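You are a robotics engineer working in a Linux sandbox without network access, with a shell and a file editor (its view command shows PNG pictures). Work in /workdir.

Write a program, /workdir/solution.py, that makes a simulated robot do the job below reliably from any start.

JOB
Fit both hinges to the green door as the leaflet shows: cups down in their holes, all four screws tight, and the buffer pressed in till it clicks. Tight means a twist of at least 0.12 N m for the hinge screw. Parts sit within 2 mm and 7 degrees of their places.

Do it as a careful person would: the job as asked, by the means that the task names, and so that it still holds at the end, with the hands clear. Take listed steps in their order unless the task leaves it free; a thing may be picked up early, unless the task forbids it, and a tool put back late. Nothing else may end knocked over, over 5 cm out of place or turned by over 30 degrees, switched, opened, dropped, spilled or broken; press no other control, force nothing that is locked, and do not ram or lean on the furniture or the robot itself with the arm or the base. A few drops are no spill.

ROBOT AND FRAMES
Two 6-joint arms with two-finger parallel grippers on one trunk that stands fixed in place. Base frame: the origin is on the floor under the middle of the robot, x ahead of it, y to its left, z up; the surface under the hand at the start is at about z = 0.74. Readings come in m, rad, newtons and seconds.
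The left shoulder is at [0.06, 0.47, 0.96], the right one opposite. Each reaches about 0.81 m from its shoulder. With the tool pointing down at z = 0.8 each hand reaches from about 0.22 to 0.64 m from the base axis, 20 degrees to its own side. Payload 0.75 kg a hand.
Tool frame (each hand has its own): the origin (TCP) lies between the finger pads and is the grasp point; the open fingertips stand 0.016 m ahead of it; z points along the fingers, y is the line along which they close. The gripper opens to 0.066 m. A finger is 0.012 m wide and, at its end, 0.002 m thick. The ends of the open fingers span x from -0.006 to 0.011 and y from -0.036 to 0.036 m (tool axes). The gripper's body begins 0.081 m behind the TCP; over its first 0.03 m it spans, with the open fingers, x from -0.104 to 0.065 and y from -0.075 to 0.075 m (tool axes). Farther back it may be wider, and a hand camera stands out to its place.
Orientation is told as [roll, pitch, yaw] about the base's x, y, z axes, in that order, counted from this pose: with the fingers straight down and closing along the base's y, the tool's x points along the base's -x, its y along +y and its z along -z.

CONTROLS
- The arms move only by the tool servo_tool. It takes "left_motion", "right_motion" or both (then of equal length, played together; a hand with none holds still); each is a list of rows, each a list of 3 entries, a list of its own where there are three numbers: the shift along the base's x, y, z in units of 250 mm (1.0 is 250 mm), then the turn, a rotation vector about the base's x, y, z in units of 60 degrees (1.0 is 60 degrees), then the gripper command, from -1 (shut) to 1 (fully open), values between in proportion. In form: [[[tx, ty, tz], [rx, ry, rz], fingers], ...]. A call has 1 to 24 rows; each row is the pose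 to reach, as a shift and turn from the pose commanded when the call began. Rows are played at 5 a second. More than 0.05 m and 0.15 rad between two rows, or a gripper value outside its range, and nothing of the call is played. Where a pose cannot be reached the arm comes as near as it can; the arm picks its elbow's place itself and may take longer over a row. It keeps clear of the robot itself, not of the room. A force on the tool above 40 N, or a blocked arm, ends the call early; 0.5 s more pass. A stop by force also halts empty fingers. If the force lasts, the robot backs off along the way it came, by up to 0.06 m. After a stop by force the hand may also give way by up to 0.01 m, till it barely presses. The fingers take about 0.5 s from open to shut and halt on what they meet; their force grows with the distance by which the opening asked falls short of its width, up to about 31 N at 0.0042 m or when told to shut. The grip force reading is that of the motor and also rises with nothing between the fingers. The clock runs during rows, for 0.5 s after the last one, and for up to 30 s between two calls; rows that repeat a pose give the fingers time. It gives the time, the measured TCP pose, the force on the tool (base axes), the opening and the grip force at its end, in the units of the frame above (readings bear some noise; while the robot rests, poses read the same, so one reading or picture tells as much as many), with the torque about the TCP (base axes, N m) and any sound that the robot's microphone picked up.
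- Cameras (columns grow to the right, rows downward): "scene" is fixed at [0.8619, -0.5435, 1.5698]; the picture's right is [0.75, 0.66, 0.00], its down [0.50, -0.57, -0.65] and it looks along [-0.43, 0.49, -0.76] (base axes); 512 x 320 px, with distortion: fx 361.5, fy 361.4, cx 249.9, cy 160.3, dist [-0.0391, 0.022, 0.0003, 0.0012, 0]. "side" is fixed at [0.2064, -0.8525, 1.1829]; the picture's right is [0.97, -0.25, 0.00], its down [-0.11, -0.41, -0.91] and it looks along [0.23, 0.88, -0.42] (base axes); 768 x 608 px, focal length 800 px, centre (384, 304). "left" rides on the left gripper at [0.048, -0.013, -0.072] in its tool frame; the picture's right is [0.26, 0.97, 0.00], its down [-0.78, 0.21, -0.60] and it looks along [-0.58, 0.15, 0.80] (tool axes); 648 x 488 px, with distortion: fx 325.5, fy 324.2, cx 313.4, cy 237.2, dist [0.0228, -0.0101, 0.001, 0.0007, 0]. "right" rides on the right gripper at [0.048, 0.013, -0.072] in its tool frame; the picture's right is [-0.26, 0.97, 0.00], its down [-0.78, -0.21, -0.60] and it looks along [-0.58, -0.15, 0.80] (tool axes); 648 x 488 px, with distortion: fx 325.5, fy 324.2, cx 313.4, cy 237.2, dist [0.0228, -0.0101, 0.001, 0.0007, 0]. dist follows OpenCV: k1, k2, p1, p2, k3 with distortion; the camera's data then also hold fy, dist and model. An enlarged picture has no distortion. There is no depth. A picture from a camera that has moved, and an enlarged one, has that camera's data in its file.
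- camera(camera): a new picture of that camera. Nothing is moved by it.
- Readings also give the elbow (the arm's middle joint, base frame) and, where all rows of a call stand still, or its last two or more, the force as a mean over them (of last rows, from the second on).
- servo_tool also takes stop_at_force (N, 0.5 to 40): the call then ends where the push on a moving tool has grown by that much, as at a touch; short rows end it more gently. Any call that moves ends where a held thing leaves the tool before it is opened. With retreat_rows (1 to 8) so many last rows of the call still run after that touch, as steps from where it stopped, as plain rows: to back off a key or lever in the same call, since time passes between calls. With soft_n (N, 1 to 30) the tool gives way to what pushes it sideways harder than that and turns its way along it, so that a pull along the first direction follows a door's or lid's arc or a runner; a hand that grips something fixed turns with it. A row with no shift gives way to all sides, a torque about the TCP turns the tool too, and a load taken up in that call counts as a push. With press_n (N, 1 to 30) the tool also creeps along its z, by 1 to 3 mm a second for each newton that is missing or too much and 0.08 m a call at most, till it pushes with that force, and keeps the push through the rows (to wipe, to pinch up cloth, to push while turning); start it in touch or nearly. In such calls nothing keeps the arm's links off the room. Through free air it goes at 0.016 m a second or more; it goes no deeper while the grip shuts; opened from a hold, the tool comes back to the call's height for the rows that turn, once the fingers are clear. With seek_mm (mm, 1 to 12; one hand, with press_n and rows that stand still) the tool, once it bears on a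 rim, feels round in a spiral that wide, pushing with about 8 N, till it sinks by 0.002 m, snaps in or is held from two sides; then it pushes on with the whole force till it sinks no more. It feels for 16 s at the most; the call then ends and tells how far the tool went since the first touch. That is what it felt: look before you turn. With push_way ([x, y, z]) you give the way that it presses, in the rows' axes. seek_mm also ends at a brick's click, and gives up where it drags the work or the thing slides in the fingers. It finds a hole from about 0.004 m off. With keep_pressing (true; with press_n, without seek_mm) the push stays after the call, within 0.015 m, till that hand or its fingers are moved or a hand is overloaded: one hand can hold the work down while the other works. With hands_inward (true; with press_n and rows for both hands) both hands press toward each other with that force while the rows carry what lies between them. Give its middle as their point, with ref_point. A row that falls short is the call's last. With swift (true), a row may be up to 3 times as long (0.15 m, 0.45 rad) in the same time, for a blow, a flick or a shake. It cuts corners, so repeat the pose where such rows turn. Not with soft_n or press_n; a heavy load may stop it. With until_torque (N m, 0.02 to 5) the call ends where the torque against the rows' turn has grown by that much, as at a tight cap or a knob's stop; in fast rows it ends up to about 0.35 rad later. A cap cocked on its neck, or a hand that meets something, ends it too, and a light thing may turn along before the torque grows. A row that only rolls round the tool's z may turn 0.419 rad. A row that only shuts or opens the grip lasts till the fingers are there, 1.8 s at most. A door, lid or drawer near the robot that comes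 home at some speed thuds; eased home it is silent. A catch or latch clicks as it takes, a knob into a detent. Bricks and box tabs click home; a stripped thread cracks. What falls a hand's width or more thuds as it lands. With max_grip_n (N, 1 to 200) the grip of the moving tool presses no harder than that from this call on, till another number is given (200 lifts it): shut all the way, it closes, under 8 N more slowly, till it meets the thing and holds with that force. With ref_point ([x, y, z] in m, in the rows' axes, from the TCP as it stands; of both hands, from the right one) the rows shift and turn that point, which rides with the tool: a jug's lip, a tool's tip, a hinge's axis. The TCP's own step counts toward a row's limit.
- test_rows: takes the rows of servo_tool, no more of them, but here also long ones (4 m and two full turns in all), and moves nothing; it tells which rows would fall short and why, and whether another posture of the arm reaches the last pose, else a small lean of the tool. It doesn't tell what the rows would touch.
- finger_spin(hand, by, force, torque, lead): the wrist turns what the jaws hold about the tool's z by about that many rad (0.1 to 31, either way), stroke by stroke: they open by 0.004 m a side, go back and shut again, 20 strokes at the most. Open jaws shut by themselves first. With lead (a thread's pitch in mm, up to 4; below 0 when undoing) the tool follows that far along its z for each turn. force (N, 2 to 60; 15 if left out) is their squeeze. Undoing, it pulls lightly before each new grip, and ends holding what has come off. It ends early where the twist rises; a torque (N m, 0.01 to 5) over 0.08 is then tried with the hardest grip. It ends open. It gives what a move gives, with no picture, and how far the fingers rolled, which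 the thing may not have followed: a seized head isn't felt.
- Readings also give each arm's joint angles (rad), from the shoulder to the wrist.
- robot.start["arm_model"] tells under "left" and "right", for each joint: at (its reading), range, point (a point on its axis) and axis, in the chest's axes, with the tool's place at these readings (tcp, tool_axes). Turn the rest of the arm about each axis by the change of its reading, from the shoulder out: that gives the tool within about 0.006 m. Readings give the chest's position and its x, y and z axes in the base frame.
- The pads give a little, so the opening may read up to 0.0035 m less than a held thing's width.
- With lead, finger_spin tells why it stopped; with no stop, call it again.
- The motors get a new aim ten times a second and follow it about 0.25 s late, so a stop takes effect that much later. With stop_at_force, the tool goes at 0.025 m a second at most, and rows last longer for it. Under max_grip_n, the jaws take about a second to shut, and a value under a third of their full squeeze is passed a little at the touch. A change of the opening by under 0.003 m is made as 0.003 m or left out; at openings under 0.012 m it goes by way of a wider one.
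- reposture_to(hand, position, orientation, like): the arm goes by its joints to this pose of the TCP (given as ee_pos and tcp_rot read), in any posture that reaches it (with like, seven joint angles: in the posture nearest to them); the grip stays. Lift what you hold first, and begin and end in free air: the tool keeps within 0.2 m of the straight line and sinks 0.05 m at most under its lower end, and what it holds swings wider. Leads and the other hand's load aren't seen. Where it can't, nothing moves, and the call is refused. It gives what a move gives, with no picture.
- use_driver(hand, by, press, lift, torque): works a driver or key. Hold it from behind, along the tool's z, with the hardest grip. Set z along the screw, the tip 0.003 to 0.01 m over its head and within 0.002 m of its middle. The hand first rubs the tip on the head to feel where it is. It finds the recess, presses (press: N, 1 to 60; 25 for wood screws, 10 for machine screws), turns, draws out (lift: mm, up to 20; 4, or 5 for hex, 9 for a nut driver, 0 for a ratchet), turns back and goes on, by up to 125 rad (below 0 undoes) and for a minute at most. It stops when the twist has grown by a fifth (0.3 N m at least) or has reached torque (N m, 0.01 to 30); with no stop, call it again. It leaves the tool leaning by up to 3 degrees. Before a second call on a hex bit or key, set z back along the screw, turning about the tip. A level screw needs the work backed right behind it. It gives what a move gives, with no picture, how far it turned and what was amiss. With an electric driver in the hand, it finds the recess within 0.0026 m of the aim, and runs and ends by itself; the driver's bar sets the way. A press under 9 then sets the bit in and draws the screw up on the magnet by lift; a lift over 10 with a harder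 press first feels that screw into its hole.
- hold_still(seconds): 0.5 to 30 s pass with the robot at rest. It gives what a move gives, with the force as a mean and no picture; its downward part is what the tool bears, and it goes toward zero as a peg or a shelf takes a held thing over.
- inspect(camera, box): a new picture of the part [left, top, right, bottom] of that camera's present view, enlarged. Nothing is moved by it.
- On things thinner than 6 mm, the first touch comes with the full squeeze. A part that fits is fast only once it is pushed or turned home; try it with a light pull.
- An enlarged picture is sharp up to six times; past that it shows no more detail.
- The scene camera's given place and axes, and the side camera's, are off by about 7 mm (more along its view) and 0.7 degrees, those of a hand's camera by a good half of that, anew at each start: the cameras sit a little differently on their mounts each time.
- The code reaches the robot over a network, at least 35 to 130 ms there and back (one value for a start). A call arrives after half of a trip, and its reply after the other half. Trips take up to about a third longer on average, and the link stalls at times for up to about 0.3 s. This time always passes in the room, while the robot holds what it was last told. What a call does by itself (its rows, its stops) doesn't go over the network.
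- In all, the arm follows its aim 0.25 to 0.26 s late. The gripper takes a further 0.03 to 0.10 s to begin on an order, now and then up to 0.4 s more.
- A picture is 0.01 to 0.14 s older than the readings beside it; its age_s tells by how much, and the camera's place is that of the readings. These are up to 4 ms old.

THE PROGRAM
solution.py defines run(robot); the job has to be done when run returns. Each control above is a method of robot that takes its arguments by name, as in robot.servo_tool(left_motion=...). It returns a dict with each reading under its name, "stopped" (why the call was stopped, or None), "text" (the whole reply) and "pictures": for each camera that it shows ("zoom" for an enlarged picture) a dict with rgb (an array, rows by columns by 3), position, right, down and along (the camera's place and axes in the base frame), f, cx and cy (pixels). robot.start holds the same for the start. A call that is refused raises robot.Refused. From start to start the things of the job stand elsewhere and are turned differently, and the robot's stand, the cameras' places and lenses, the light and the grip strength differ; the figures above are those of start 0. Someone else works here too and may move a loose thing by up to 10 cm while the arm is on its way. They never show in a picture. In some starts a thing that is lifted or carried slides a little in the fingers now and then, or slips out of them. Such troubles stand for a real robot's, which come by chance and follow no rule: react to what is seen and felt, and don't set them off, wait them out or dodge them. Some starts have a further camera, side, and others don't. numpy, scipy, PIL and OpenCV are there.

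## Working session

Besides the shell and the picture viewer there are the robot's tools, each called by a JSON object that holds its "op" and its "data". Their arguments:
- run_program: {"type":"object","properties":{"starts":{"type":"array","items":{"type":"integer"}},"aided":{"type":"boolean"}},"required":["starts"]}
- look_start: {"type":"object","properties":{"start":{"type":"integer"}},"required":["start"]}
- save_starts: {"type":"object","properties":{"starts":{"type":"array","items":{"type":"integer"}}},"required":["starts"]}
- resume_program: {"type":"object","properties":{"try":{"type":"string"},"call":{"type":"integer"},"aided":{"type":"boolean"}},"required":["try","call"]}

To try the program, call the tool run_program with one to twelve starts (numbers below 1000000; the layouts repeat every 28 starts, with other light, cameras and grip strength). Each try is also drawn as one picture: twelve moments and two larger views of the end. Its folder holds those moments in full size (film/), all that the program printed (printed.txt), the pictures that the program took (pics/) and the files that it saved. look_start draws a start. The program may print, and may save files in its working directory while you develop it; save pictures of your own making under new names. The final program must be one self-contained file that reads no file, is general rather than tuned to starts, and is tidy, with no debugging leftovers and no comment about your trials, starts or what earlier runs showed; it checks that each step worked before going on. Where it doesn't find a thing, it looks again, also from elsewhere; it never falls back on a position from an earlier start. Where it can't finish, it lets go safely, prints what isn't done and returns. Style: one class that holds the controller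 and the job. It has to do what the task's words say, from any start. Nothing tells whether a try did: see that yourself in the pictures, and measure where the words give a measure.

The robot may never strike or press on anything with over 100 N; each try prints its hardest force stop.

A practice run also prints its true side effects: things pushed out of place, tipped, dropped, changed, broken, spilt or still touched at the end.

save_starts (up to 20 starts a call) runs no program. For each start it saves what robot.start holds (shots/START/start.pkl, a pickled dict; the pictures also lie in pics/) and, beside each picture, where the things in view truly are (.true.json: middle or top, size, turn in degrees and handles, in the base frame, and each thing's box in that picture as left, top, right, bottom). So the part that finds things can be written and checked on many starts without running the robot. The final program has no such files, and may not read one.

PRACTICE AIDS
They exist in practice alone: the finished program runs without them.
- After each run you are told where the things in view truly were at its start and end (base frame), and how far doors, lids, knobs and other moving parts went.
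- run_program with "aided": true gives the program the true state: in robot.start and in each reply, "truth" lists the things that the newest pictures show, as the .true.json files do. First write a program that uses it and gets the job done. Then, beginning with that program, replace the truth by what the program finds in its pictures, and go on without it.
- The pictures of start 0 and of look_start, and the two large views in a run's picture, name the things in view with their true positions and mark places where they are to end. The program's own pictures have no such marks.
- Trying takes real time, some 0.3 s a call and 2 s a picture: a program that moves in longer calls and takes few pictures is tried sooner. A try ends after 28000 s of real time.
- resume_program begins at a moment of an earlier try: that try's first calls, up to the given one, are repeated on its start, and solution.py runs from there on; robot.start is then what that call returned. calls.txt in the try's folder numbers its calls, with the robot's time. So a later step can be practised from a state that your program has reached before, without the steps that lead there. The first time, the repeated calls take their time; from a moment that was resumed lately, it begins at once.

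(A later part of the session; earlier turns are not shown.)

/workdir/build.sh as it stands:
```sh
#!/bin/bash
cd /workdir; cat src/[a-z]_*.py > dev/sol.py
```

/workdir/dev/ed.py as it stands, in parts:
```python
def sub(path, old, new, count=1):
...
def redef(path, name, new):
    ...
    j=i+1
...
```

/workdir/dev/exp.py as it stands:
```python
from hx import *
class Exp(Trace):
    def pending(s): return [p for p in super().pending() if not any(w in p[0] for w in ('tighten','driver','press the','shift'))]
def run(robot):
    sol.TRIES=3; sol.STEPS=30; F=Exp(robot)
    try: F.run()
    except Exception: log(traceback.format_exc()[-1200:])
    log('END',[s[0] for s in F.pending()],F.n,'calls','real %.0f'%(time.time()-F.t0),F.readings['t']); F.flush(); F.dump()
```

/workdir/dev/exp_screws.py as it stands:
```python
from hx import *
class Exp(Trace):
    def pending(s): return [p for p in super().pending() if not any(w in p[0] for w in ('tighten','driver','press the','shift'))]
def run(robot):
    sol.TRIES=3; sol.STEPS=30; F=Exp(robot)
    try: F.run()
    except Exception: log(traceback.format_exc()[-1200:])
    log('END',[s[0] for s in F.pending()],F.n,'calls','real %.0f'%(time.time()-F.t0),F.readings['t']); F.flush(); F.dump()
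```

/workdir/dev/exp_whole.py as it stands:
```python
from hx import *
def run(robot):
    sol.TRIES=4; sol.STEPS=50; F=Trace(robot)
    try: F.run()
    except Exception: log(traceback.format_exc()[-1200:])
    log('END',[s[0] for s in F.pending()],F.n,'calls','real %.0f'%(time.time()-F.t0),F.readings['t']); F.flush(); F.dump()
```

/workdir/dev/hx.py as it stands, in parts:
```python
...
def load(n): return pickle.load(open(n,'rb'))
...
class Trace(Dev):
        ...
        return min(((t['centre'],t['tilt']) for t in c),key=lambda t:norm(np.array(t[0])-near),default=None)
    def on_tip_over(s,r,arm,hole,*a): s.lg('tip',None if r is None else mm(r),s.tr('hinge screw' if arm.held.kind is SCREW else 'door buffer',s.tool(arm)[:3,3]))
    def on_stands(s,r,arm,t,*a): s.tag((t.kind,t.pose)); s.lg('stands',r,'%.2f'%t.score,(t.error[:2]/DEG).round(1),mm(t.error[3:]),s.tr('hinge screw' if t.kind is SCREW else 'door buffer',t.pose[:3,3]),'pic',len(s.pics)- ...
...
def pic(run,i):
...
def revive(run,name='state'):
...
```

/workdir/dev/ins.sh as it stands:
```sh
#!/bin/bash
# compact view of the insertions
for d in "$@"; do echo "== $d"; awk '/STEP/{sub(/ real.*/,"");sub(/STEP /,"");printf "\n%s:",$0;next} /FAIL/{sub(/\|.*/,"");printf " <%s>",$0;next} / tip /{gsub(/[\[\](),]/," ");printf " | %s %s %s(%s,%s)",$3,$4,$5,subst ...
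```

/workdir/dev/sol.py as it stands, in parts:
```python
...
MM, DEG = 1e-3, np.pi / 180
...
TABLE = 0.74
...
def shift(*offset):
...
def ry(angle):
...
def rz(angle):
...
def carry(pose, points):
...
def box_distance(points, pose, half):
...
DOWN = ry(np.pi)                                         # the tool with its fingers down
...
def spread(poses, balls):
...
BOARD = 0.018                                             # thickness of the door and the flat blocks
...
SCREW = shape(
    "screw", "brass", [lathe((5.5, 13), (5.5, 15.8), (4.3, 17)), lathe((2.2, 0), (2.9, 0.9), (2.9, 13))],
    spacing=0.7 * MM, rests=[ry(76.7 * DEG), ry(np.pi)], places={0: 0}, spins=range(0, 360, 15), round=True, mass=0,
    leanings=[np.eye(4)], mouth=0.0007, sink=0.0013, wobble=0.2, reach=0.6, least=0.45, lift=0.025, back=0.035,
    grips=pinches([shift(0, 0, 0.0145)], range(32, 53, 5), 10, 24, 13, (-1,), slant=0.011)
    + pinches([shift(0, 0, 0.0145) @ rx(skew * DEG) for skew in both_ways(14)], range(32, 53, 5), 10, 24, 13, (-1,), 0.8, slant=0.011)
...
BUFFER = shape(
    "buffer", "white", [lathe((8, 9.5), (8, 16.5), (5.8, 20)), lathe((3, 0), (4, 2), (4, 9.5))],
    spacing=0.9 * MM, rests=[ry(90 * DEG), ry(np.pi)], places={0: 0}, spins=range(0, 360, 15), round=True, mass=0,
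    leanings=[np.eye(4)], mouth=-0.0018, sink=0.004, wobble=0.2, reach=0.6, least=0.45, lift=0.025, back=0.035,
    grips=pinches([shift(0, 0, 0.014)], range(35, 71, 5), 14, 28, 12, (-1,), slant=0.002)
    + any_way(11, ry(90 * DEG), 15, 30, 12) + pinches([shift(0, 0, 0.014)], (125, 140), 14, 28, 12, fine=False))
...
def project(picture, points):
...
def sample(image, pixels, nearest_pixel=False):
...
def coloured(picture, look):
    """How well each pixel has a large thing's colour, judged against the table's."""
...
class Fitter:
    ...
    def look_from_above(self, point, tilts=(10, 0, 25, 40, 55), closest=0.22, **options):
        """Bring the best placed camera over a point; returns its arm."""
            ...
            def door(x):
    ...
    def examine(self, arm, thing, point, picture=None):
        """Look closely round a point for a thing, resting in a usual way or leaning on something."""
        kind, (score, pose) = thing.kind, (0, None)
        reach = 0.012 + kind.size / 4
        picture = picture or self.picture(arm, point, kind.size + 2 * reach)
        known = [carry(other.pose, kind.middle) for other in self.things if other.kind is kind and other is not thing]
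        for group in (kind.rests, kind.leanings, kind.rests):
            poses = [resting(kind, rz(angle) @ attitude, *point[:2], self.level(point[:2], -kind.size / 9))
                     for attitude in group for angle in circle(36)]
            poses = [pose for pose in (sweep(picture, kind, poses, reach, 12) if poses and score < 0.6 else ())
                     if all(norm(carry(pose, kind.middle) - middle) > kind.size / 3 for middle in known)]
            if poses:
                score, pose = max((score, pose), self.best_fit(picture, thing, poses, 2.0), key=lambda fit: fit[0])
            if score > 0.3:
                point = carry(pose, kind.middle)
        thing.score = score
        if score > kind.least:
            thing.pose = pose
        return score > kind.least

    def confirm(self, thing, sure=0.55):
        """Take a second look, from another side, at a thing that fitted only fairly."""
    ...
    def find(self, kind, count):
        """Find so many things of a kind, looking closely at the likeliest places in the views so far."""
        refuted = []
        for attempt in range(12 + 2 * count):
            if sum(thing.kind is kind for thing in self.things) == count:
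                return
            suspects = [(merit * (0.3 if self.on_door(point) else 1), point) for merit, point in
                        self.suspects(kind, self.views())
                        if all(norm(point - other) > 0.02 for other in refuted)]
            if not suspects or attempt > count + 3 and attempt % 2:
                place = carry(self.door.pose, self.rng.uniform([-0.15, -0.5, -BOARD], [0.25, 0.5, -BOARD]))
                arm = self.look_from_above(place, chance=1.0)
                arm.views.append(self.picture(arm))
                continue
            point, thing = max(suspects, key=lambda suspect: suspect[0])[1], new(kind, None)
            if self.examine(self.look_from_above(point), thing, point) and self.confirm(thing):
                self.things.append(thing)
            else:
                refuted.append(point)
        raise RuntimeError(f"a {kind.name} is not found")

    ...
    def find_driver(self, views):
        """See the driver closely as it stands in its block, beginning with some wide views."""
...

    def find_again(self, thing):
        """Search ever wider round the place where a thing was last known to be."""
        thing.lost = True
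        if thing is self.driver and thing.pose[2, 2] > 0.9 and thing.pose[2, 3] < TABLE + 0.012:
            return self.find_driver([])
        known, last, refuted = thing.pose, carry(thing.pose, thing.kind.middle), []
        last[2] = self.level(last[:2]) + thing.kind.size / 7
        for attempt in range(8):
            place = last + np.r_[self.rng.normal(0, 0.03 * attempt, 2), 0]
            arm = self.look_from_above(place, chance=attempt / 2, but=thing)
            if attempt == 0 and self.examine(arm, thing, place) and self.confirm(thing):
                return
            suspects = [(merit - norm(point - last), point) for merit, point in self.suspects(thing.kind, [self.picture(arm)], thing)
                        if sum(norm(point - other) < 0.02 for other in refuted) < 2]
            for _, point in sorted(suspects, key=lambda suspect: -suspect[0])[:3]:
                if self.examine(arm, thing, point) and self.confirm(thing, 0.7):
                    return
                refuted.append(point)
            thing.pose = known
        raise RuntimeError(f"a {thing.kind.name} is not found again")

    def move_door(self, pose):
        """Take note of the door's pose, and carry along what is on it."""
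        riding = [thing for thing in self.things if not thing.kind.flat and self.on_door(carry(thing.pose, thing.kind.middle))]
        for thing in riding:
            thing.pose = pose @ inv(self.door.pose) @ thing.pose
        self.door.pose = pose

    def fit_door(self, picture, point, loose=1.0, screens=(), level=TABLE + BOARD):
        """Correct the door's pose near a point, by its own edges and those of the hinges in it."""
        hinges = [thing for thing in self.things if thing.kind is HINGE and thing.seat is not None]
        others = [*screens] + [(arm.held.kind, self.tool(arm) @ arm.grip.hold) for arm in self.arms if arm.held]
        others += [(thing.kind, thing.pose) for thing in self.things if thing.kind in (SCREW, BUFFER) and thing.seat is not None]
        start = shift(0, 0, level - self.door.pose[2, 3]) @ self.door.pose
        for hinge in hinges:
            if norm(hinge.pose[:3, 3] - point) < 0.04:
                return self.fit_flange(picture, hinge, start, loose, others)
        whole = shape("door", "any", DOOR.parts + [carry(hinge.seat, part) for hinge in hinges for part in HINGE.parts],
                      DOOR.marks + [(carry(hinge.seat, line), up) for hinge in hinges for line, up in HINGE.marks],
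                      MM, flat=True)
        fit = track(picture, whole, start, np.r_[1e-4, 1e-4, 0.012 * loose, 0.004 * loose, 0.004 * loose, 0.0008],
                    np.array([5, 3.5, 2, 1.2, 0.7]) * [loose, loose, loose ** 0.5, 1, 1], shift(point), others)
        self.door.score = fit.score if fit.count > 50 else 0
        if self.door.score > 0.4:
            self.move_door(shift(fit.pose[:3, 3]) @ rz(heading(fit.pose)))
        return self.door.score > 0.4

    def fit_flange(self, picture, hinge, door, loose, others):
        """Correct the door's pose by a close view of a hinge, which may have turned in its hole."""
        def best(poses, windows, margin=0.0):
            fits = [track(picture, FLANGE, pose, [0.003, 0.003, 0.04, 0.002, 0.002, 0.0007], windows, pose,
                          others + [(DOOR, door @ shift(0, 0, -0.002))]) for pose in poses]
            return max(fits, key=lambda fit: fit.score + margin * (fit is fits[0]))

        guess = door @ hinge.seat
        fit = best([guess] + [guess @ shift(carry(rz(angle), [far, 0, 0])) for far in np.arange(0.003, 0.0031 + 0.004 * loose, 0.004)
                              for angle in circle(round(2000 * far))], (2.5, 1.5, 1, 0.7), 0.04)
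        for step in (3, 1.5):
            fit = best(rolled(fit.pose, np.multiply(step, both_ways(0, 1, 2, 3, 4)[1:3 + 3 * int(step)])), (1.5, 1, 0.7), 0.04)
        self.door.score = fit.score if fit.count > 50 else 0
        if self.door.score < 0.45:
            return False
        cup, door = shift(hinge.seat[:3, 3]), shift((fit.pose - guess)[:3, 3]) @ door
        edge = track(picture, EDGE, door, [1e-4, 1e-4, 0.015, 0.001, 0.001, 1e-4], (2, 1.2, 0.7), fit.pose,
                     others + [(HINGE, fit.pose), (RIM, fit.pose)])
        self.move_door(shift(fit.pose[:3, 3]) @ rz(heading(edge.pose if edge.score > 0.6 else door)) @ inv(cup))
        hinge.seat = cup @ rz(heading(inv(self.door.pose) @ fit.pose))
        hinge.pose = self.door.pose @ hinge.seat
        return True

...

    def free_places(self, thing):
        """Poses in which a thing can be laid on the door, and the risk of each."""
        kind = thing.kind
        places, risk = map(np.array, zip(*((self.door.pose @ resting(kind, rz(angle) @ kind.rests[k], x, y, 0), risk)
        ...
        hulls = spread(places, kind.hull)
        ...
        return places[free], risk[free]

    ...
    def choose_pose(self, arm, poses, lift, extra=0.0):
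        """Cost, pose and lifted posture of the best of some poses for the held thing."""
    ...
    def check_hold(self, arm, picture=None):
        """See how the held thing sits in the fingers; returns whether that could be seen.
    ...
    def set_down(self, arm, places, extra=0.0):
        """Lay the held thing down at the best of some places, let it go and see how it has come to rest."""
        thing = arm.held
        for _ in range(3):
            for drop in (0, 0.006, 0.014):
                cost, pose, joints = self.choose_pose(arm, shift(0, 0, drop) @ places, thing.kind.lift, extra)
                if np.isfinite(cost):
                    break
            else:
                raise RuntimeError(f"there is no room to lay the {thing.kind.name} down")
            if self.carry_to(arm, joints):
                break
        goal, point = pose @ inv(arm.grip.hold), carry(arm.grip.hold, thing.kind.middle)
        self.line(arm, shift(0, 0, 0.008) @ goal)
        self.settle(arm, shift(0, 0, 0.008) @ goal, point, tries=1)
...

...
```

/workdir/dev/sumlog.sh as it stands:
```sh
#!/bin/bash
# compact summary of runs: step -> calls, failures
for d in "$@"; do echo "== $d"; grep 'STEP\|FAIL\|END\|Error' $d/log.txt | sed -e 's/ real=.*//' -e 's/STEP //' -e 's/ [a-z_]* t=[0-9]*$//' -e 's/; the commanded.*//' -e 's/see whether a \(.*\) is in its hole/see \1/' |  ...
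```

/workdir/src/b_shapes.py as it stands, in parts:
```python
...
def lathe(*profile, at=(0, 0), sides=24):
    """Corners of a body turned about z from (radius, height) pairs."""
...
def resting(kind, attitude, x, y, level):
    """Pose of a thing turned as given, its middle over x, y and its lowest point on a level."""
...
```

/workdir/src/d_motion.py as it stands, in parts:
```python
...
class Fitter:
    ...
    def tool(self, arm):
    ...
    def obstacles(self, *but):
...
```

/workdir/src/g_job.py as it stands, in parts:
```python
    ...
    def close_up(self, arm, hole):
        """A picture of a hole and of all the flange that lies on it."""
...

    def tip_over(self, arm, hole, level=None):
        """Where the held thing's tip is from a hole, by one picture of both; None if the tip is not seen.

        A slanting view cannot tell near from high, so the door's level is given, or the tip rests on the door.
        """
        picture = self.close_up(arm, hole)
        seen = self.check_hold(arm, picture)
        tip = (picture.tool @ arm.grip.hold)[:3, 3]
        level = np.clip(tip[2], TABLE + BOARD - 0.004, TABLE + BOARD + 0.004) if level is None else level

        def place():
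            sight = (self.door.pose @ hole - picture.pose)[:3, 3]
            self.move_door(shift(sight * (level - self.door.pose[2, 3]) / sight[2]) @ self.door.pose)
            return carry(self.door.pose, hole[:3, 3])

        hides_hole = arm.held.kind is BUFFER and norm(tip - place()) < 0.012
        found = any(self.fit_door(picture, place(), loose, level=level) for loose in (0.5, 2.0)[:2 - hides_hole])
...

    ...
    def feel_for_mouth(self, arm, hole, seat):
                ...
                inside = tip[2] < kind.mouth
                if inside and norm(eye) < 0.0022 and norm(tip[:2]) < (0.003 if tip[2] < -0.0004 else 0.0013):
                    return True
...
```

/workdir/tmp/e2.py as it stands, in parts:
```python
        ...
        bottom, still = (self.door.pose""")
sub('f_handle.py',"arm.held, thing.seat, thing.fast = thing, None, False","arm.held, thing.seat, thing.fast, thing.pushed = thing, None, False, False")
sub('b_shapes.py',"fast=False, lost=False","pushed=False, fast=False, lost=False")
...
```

View /workdir/tmp/a.png

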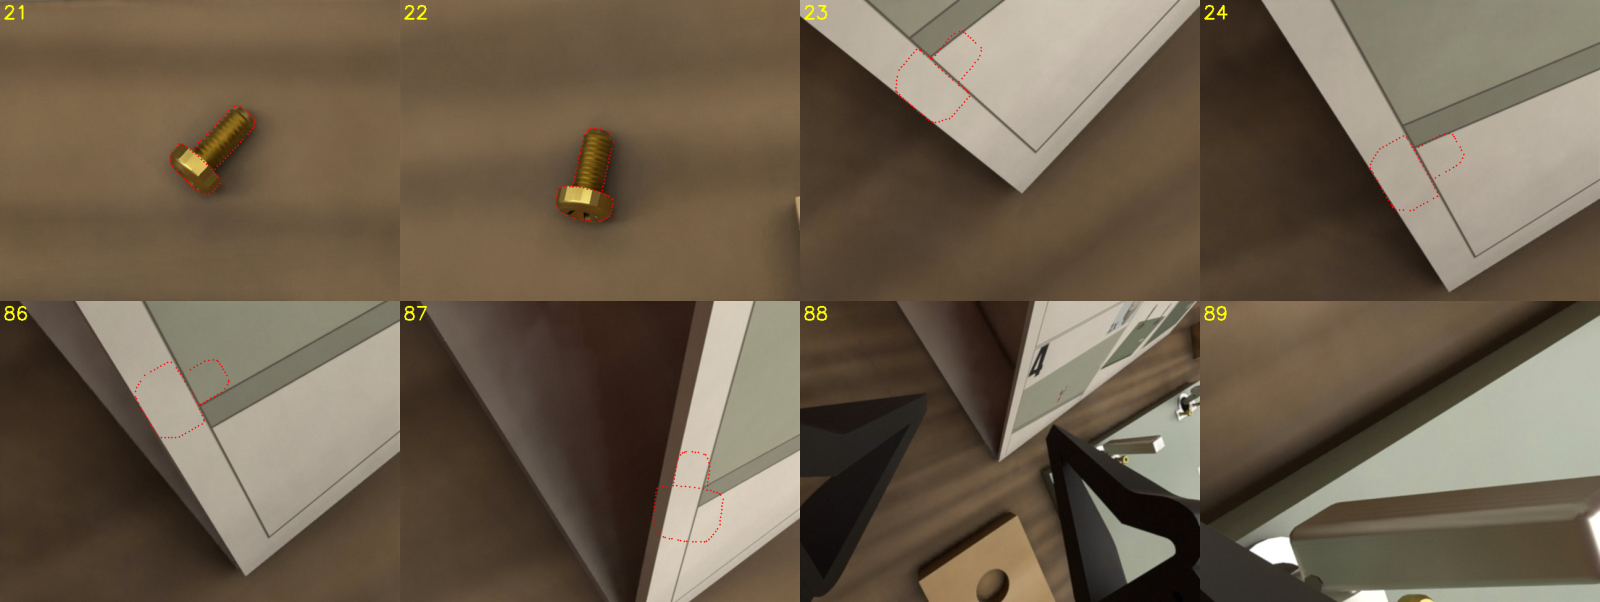

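```bash
cd /workdir && python - <<'E'
import sys; sys.path.insert(0,'dev')
from ed import *
sub('e_look','def fit_door(self, picture, point, loose=1.0, screens=(), level=TABLE + BOARD):\n        """Correct the door\'s pose near a point, by its own edges and those of the hinges in it."""',
 'def fit_door(self, picture, point, loose=1.0, screens=(), level=None):\n        """Correct the door\'s pose near a point, by its own edges and those of the hinges in it.\n\n        A level that has been felt is kept.\n        """\n        level, play = (TABLE + BOARD, 0.0008) if level is None else (level, 1e-5)')
sub('e_look','return self.fit_flange(picture, hinge, start, loose, others)','return self.fit_flange(picture, hinge, start, loose, play, others)')
sub('e_look','0.004 * loose, 0.004 * loose, 0.0008],','0.004 * loose, 0.004 * loose, play],')
sub('e_look','def fit_flange(self, picture, hinge, door, loose, others):','def fit_flange(self, picture, hinge, door, loose, play, others):')
sub('e_look','[0.003, 0.003, 0.04, 0.002, 0.002, 0.0007], windows','[0.003, 0.003, 0.04, 0.002, 0.002, play], windows')
redef('g_job','tip_over','''    def tip_over(self, arm, hole, level=None):
        """Where the held thing's tip is from a hole, by one picture of both; None if the tip is not seen.

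        A slanting view cannot tell near from high, so either the door's level is given or the tip rests on the door.
        """
        picture = self.close_up(arm, hole)
        seen = self.check_hold(arm, picture)
        tip, sight = (picture.tool @ arm.grip.hold)[:3, 3], (self.door.pose @ hole - picture.pose)[:3, 3]
        level = np.clip(tip[2], TABLE + BOARD - 0.004, TABLE + BOARD + 0.004) if level is None else level
        self.move_door(shift(sight * (level - self.door.pose[2, 3]) / sight[2]) @ self.door.pose)
        place = carry(self.door.pose, hole[:3, 3])
        hides_hole = arm.held.kind is BUFFER and norm(tip - place) < 0.012
        found = any(self.fit_door(picture, place, loose, level=level) for loose in (0.5, 2.0)[:2 - hides_hole])
        self.door.lost = not (found or hides_hole)
        return tip - carry(self.door.pose, hole[:3, 3]) if seen else None
''')
sub('g_job','norm(tip[:2]) < (0.003 if tip[2] < -0.0004 else 0.0013):','norm(tip[:2]) < 0.0013 + 2.5 * max(-tip[2], 0):')
sub('e_look','''        thing.score = score
        if score > kind.least:
            thing.pose = pose
''','''        if kind is BUFFER and pose is not None:           # corners of white paper look much like it
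            paper = coloured(picture, "white") * (1 - coloured(picture, "green"))
            score *= sample(paper, project(picture, carry(pose, kind.middle) + lathe((18, 0)))).mean() < 0.17
        thing.score = score
        if score > kind.least:
            thing.pose = pose
''')
redef('e_look','find_again','''    def find_again(self, thing):
        """Search ever wider round the place where a thing was last known to be, and then all over the table."""
        thing.lost = True
        if thing is self.driver and thing.pose[2, 2] > 0.9 and thing.pose[2, 3] < TABLE + 0.012:
            return self.find_driver([])
        known, last, refuted = thing.pose, carry(thing.pose, thing.kind.middle), []
        last[2] = self.level(last[:2]) + thing.kind.size / 7
        for attempt in range(10):
            place = last + np.r_[self.rng.normal(0, 0.03 * attempt, 2), 0] if attempt < 6 else self.somewhere()
            with suppress(RuntimeError):
                arm = self.look_from_above(place, chance=min(attempt / 2, 2), but=thing)
                if attempt == 0 and self.examine(arm, thing, place) and self.confirm(thing):
                    return
                suspects = [(merit - norm(point - last) * (attempt < 6), point)
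                            for merit, point in self.suspects(thing.kind, [self.picture(arm)], thing)
                            if sum(norm(point - other) < 0.02 for other in refuted) < 2]
                for _, point in sorted(suspects, key=lambda suspect: -suspect[0])[:3]:
                    if self.examine(arm, thing, point) and self.confirm(thing, 0.7):
                        return
                    refuted.append(point)
            thing.pose = known
        raise RuntimeError(f"a {thing.kind.name} is not found again")

    def somewhere(self):
        """A place on the table, taken at random."""
        return carry(self.door.pose, self.rng.uniform([-0.15, -0.5, -BOARD], [0.2, 0.5, -BOARD]))
''')
sub('e_look','''                place = carry(self.door.pose, self.rng.uniform([-0.15, -0.5, -BOARD], [0.25, 0.5, -BOARD]))
                arm = self.look_from_above(place, chance=1.0)
''','''                arm = self.look_from_above(self.somewhere(), chance=1.0)
''')
redef('f_handle','free_places','''    def free_places(self, thing, attitude=None):
        """Poses in which a thing can be laid on the door, at rest or else in some attitude, and the risk of each."""
        kind = thing.kind
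        ways = [(kind.rests[k], risk) for k, risk in kind.places.items()] if attitude is None else [(attitude, 0)]
        places, risk = map(np.array, zip(*((self.door.pose @ resting(kind, rz(angle) @ way, x, y, 0), risk)
                                           for x, y in SPOTS for angle in circle(16) for way, risk in ways)))
        hulls = spread(places, kind.hull)
        free = np.all([box_distance(hulls, *box).min(1) > 0.03 for box in self.obstacles(thing, self.door)], 0)
        return places[free], risk[free]
''')
sub('f_handle','''        """Lay the held thing down at the best of some places, let it go and see how it has come to rest."""
        thing = arm.held
        for _ in range(3):
            for drop in (0, 0.006, 0.014):
                cost, pose, joints = self.choose_pose(arm, shift(0, 0, drop) @ places, thing.kind.lift, extra)
''','''        """Lay the held thing down at the best of some places, let it go and see how it has come to rest.

        A small thing that has twisted in the fingers is let go as it hangs, and left to tip over.
        """
        thing = arm.held
        for _ in range(3):
            choices = [(shift(0, 0, drop) @ places, extra) for drop in (0, 0.006, 0.014)]
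            if thing.kind.round:
                poses, risk = self.free_places(thing, DOWN @ ry(-35 * DEG * np.sign(arm.grip.tool[2, 0] or 1)) @ arm.grip.hold)
                choices.insert(2, (shift(0, 0, 0.003) @ poses, risk))
            for poses, risk in choices:
                cost, pose, joints = self.choose_pose(arm, poses, thing.kind.lift, risk)
''')
E
python - <<'E'
import sys; sys.path.insert(0,'/workdir/dev')
from hx import *
print(DOWN[:3,:3])
for g in (SCREW.grips[0],BUFFER.grips[0]): print(g.tool.round(2)[:3,:3])
print((DOWN@ry(35*DEG)).round(2)[:3,:3])
E
```

```text
[[-1.  0.  0.]
 [ 0.  1.  0.]
 [-0.  0. -1.]]
[[-0.85  0.    0.53]
 [ 0.    1.    0.  ]
 [-0.53  0.   -0.85]]
[[-0.82  0.    0.57]
 [ 0.    1.    0.  ]
 [-0.57  0.   -0.82]]
[[-0.82  0.   -0.57]
 [ 0.    1.    0.  ]
 [ 0.57  0.   -0.82]]
```

```bash
cd /workdir && python - <<'E'
import sys; sys.path.insert(0,'dev')
from ed import *
sub('f_handle','''                poses, risk = self.free_places(thing, DOWN @ ry(-35 * DEG * np.sign(arm.grip.tool[2, 0] or 1)) @ arm.grip.hold)
                choices.insert(2, (shift(0, 0, 0.003) @ poses, risk))
''','''                poses, risk = self.free_places(thing, DOWN @ ry(-35 * DEG) @ arm.grip.hold)
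                choices[2:2] = [(shift(0, 0, drop) @ poses, risk) for drop in (0, 0.006)]
''')
E
./build.sh; python - <<'E'
import sys; sys.path.insert(0,'/workdir/dev')
from hx import *
F=revive('053_start45'); arm=F.arms[1]; t=[t for t in F.things if t.kind is SCREW and t.seat is None][0]; arm.held=t
print(arm.grip.hold.round(2)); poses,risk=F.free_places(t,DOWN@ry(-35*DEG)@arm.grip.hold); print(len(poses),F.choose_pose(arm,poses,.025,risk)[0])
for i in (23,24,86,87):
    p=pic('053_start44',i); paper=coloured(p,"white")*(1-coloured(p,"green")); T=p.over[0][1]
    print(i,sample(paper,project(p,carry(T,BUFFER.middle)+lathe((18,0)))).mean())
import glob,pickle
for d in sorted(glob.glob('runs/05[013]*')):
    out=[]
    for f in sorted(glob.glob(d+'/p*.pkl')):
        p=load(f)
        if [o[0] for o in getattr(p,'over',[])]==['buffer'] and p.over[0][1] is not None and p.over[0][1][2,3]<.775:
            p.rgb=cv2.imdecode(p.rgb,1); paper=coloured(p,"white")*(1-coloured(p,"green"))
            out.append('%s:%.2f'%(f[-7:-4],sample(paper,project(p,carry(p.over[0][1],BUFFER.middle)+lathe((18,0)))).mean()))
    print(d,out[:6])
E
cp dev/exp_whole.py dev/exp.py
```

```text
[[-0.99  0.   -0.16  0.  ]
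 [ 0.02  0.99 -0.1   0.  ]
 [ 0.16 -0.11 -0.98  0.03]
 [ 0.    0.    0.    1.  ]]
256 0.3540913246112848
23 0.5833333
24 0.6666667
86 0.71272784
87 0.5833333
runs/050_start28 ['024:0.00']
runs/050_start33 ['023:0.00', '140:0.00', '141:0.00', '143:0.00', '144:0.04']
runs/050_start34 ['023:0.17']
runs/050_start35 ['023:0.21', '101:0.00', '102:0.12', '104:0.00', '105:0.00']
runs/051_start38 ['023:0.00']
runs/051_start39 ['023:0.00', '158:0.00', '159:0.00']
runs/051_start41 ['026:0.00']
runs/051_start42 ['025:0.00', '108:0.08', '109:0.00', '111:0.17', '112:0.00']
runs/053_start43 ['025:0.00', '119:0.00', '120:0.00', '160:0.04', '161:0.00', '196:0.00']
runs/053_start44 ['023:0.58', '024:0.67', '086:0.71', '087:0.58', '089:0.00', '090:0.00']
runs/053_start45 ['023:0.00']
runs/053_start46 ['023:0.25', '024:0.25', '025:0.00']
```

```bash
cd /workdir && sed -i 's/lathe((18, 0)))).mean() < 0.17/lathe((18, 0)))).mean() < 0.35/' src/e_look.py && ./build.sh
```

```text
(no output)
```

{"op": "run_program", "data": {"starts": [47,49,50,51], "aided": true}}

```text
start 47: the program ran to its end; ended at 1820 s after 779 calls; force stops 0; side effects: none; picture: runs/054_start47/film.png
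truly, at the start (base frame, m): concealed hinge middle [0.375, 0.362, 0.763], turned 101.0 degrees; concealed hinge middle [0.703, 0.292, 0.783], turned -132.0 degrees; hinge screw middle [0.4, -0.225, 0.744], turned 102.0 degrees; hinge screw middle [0.399, -0.096, 0.744], turned -107.0 degrees; hinge screw middle [0.413, -0.394, 0.744], turned 146.0 degrees; hinge screw middle [0.598, -0.301, 0.744], turned -115.0 degrees; door buffer middle [0.57, -0.238, 0.748], turned -54.0 degrees; screw block middle [0.495, -0.3, 0.749], turned -90.0 degrees; electric cross screwdriver middle [0.744, -0.284, 0.899], turned -85.0 degrees; cross screwdriver middle [0.752, -0.368, 0.841], turned -85.0 degrees; way bar (green end pushed in: it drives in; red: o middle [0.739, -0.285, 0.848], slid to 0.005 (shut -0.005, open 0.005); wall unit door middle [0.555, 0.0, 0.749], turned -90.0 degrees; hinge block middle [0.509, 0.297, 0.749], turned -91.0 degrees; electric cross screwdriver shaft middle [0.745, -0.284, 0.795], turned to -0.0 degrees (shut 0.0, open 360.0); tool block middle [0.748, -0.327, 0.775], turned -85.0 degrees
truly, at the end (base frame, m): concealed hinge middle [0.653, 0.132, 0.789], turned -90.0 degrees; concealed hinge middle [0.655, -0.098, 0.789], turned -90.0 degrees; hinge screw middle [0.641, 0.108, 0.755], turned 60.0 degrees; hinge screw middle [0.641, 0.156, 0.755], turned 36.0 degrees; hinge screw middle [0.642, -0.074, 0.755], turned 99.0 degrees; hinge screw middle [0.642, -0.122, 0.755], turned 107.0 degrees; door buffer middle [0.57, -0.238, 0.748], turned -54.0 degrees; screw block middle [0.495, -0.3, 0.749], turned -90.0 degrees; hinge block middle [0.509, 0.297, 0.749], turned -91.0 degrees
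truly, parts that move: way bar (green end pushed in: it drives in; red: o slides from -5 (shut) to 5 (open) mm: 5 at the start, 5 to 5 on the way, 5 at the end; electric cross screwdriver shaft turns from 0 (shut) to 360 (open) degrees: -0 at the start, -16997 to 0.1 on the way, -16997 at the end
not done: put the driver back
not done: set the buffer
not done: press the buffer in

start 49: the program ran to its end; ended at 1291 s after 604 calls; force stops 0; side effects: none; picture: runs/054_start49/film.png
truly, at the start (base frame, m): concealed hinge middle [0.413, 0.346, 0.789], turned -56.0 degrees; concealed hinge middle [0.712, 0.348, 0.783], turned 177.0 degrees; hinge screw middle [0.533, -0.346, 0.744], turned -130.0 degrees; hinge screw middle [0.363, -0.318, 0.744], turned -51.0 degrees; hinge screw middle [0.34, -0.22, 0.744], turned -124.0 degrees; hinge screw middle [0.549, -0.234, 0.744], turned 5.0 degrees; door buffer middle [0.335, -0.105, 0.748], turned 166.0 degrees; electric cross screwdriver middle [0.613, -0.236, 0.899], turned -80.0 degrees; screw block middle [0.445, -0.25, 0.749], turned -90.0 degrees; way bar (green end pushed in: it drives in; red: o middle [0.608, -0.237, 0.848], slid to 0.005 (shut -0.005, open 0.005); wall unit door middle [0.505, 0.05, 0.749], turned -90.0 degrees; cross screwdriver middle [0.629, -0.318, 0.841], turned -80.0 degrees; electric cross screwdriver shaft middle [0.613, -0.236, 0.795], turned to -0.0 degrees (shut 0.0, open 360.0); tool block middle [0.621, -0.278, 0.775], turned -80.0 degrees; hinge block middle [0.452, 0.372, 0.749], turned -56.0 degrees
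truly, at the end (base frame, m): concealed hinge middle [0.613, 0.162, 0.789], turned -91.0 degrees; concealed hinge middle [0.609, -0.068, 0.789], turned -91.0 degrees; hinge screw middle [0.596, -0.092, 0.755], turned 74.0 degrees; hinge screw middle [0.597, -0.044, 0.755], turned 74.0 degrees; hinge screw middle [0.6, 0.138, 0.755], turned 45.0 degrees; hinge screw middle [0.601, 0.186, 0.755], turned 31.0 degrees; door buffer middle [0.396, 0.05, 0.758], turned -136.0 degrees; hinge block middle [0.45, 0.373, 0.749], turned -57.0 degrees; screw block middle [0.445, -0.25, 0.749], turned -90.0 degrees; cross screwdriver middle [0.629, -0.318, 0.841], turned -80.0 degrees
truly, parts that move: way bar (green end pushed in: it drives in; red: o slides from -5 (shut) to 5 (open) mm: 5 at the start, 5 to 5 on the way, 5 at the end; electric cross screwdriver shaft turns from 0 (shut) to 360 (open) degrees: -0 at the start, -8556.3 to -0 on the way, -8555.9 at the end

start 50: the program ran to its end; ended at 1557 s after 740 calls; force stops 0; side effects: none; picture: runs/054_start50/film.png
truly, at the start (base frame, m): concealed hinge middle [0.431, 0.338, 0.763], turned 53.0 degrees; concealed hinge middle [0.64, 0.192, 0.783], turned -166.0 degrees; hinge screw middle [0.492, -0.578, 0.744], turned -102.0 degrees; hinge screw middle [0.374, -0.535, 0.744], turned 50.0 degrees; hinge screw middle [0.412, -0.319, 0.744], turned 75.0 degrees; hinge screw middle [0.556, -0.345, 0.744], turned 60.0 degrees; door buffer middle [0.351, -0.376, 0.748], turned 60.0 degrees; screw block middle [0.445, -0.4, 0.749], turned -90.0 degrees; wall unit door middle [0.505, -0.1, 0.749], turned -90.0 degrees; electric cross screwdriver middle [0.638, -0.384, 0.899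], turned -73.0 degrees; way bar (green end pushed in: it drives in; red: o middle [0.634, -0.386, 0.848], slid to 0.005 (shut -0.005, open 0.005); hinge block middle [0.485, 0.224, 0.749], turned -88.0 degrees; cross screwdriver middle [0.663, -0.465, 0.841], turned -73.0 degrees; electric cross screwdriver shaft middle [0.639, -0.384, 0.795], turned to -0.0 degrees (shut 0.0, open 360.0); tool block middle [0.651, -0.425, 0.775], turned -73.0 degrees
truly, at the end (base frame, m): concealed hinge middle [0.585, 0.038, 0.789], turned -91.0 degrees; concealed hinge middle [0.591, -0.192, 0.789], turned -88.0 degrees; hinge screw middle [0.578, -0.169, 0.755], turned 61.0 degrees; hinge screw middle [0.572, 0.061, 0.755], turned 178.0 degrees; hinge screw middle [0.579, -0.217, 0.755], turned 114.0 degrees; hinge screw middle [0.573, 0.013, 0.755], turned 57.0 degrees; door buffer middle [0.373, -0.083, 0.758], turned 14.0 degrees; screw block middle [0.445, -0.4, 0.749], turned -90.0 degrees; electric cross screwdriver middle [0.637, -0.382, 0.899], turned -66.0 degrees
truly, parts that move: way bar (green end pushed in: it drives in; red: o slides from -5 (shut) to 5 (open) mm: 5 at the start, 5 to 5 on the way, 5 at the end; electric cross screwdriver shaft turns from 0 (shut) to 360 (open) degrees: -0 at the start, -14036.3 to 0.1 on the way, -14036.3 at the end

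start 51: the program ran to its end; ended at 852 s after 386 calls; force stops 0; side effects: none; picture: runs/054_start51/film.png
truly, at the start (base frame, m): concealed hinge middle [0.476, 0.471, 0.783], turned 99.0 degrees; concealed hinge middle [0.634, 0.47, 0.783], turned 108.0 degrees; hinge screw middle [0.338, -0.116, 0.744], turned -156.0 degrees; hinge screw middle [0.352, 0.114, 0.744], turned 63.0 degrees; hinge screw middle [0.391, -0.359, 0.744], turned -120.0 degrees; hinge screw middle [0.55, -0.195, 0.744], turned 128.0 degrees; door buffer middle [0.417, -0.176, 0.748], turned 44.0 degrees; wall unit door middle [0.505, 0.05, 0.749], turned -90.0 degrees; screw block middle [0.445, -0.25, 0.749], turned -90.0 degrees; hinge block middle [0.515, 0.36, 0.749], turned -90.0 degrees
truly, at the end (base frame, m): concealed hinge middle [0.616, 0.161, 0.789], turned -91.0 degrees; concealed hinge middle [0.612, -0.069, 0.789], turned -91.0 degrees; hinge screw middle [0.604, 0.186, 0.766], turned 112.0 degrees; hinge screw middle [0.603, 0.138, 0.766], turned -162.0 degrees; hinge screw middle [0.6, -0.044, 0.766], turned -166.0 degrees; hinge screw middle [0.599, -0.092, 0.766], turned -171.0 degrees; door buffer middle [0.417, -0.176, 0.748], turned 44.0 degrees; screw block middle [0.445, -0.25, 0.749], turned -90.0 degrees; hinge block middle [0.515, 0.36, 0.749], turned -90.0 degrees
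truly, parts that move: way bar (green end pushed in: it drives in; red: o slides from -5 (shut) to 5 (open) mm: 5 at the start, 5 to 5 on the way, 5 at the end; electric cross screwdriver shaft turns from 0 (shut) to 360 (open) degrees: -0 at the start, -0.3 to 0.1 on the way, -0.3 at the end
not done: tighten screw 1
not done: tighten screw 2
not done: tighten screw 3
not done: tighten screw 4
not done: put the driver back
not done: set the buffer
not done: press the buffer in
```

```bash
cd /workdir && ls runs | tail -8
```

```text
053_start43
053_start44
053_start45
053_start46
054_start47
054_start49
054_start50
054_start51
```

```bash
cd /workdir && dev/sumlog.sh runs/054_start47 runs/054_start51 2>&1 | cut -c1-220 | head -150
```

```text
== runs/054_start47
 0 find the parts and the tools| 75 draw the door within reach|101 fit hinge 1|158 fit hinge 2|189 set screw 3|189 FAIL no grip brings the screw to its place | |190 set screw 3|248 set screw 1|305 set screw 4|338 set scr
== runs/054_start51
 0 find the parts and the tools| 73 fit hinge 1|160 fit hinge 2|193 set screw 3|245 set screw 1|275 set screw 4|308 set screw 2|341 tighten screw 1|358 FAIL the right arm was stopped: stopped in row 7 (right hand): the a
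```

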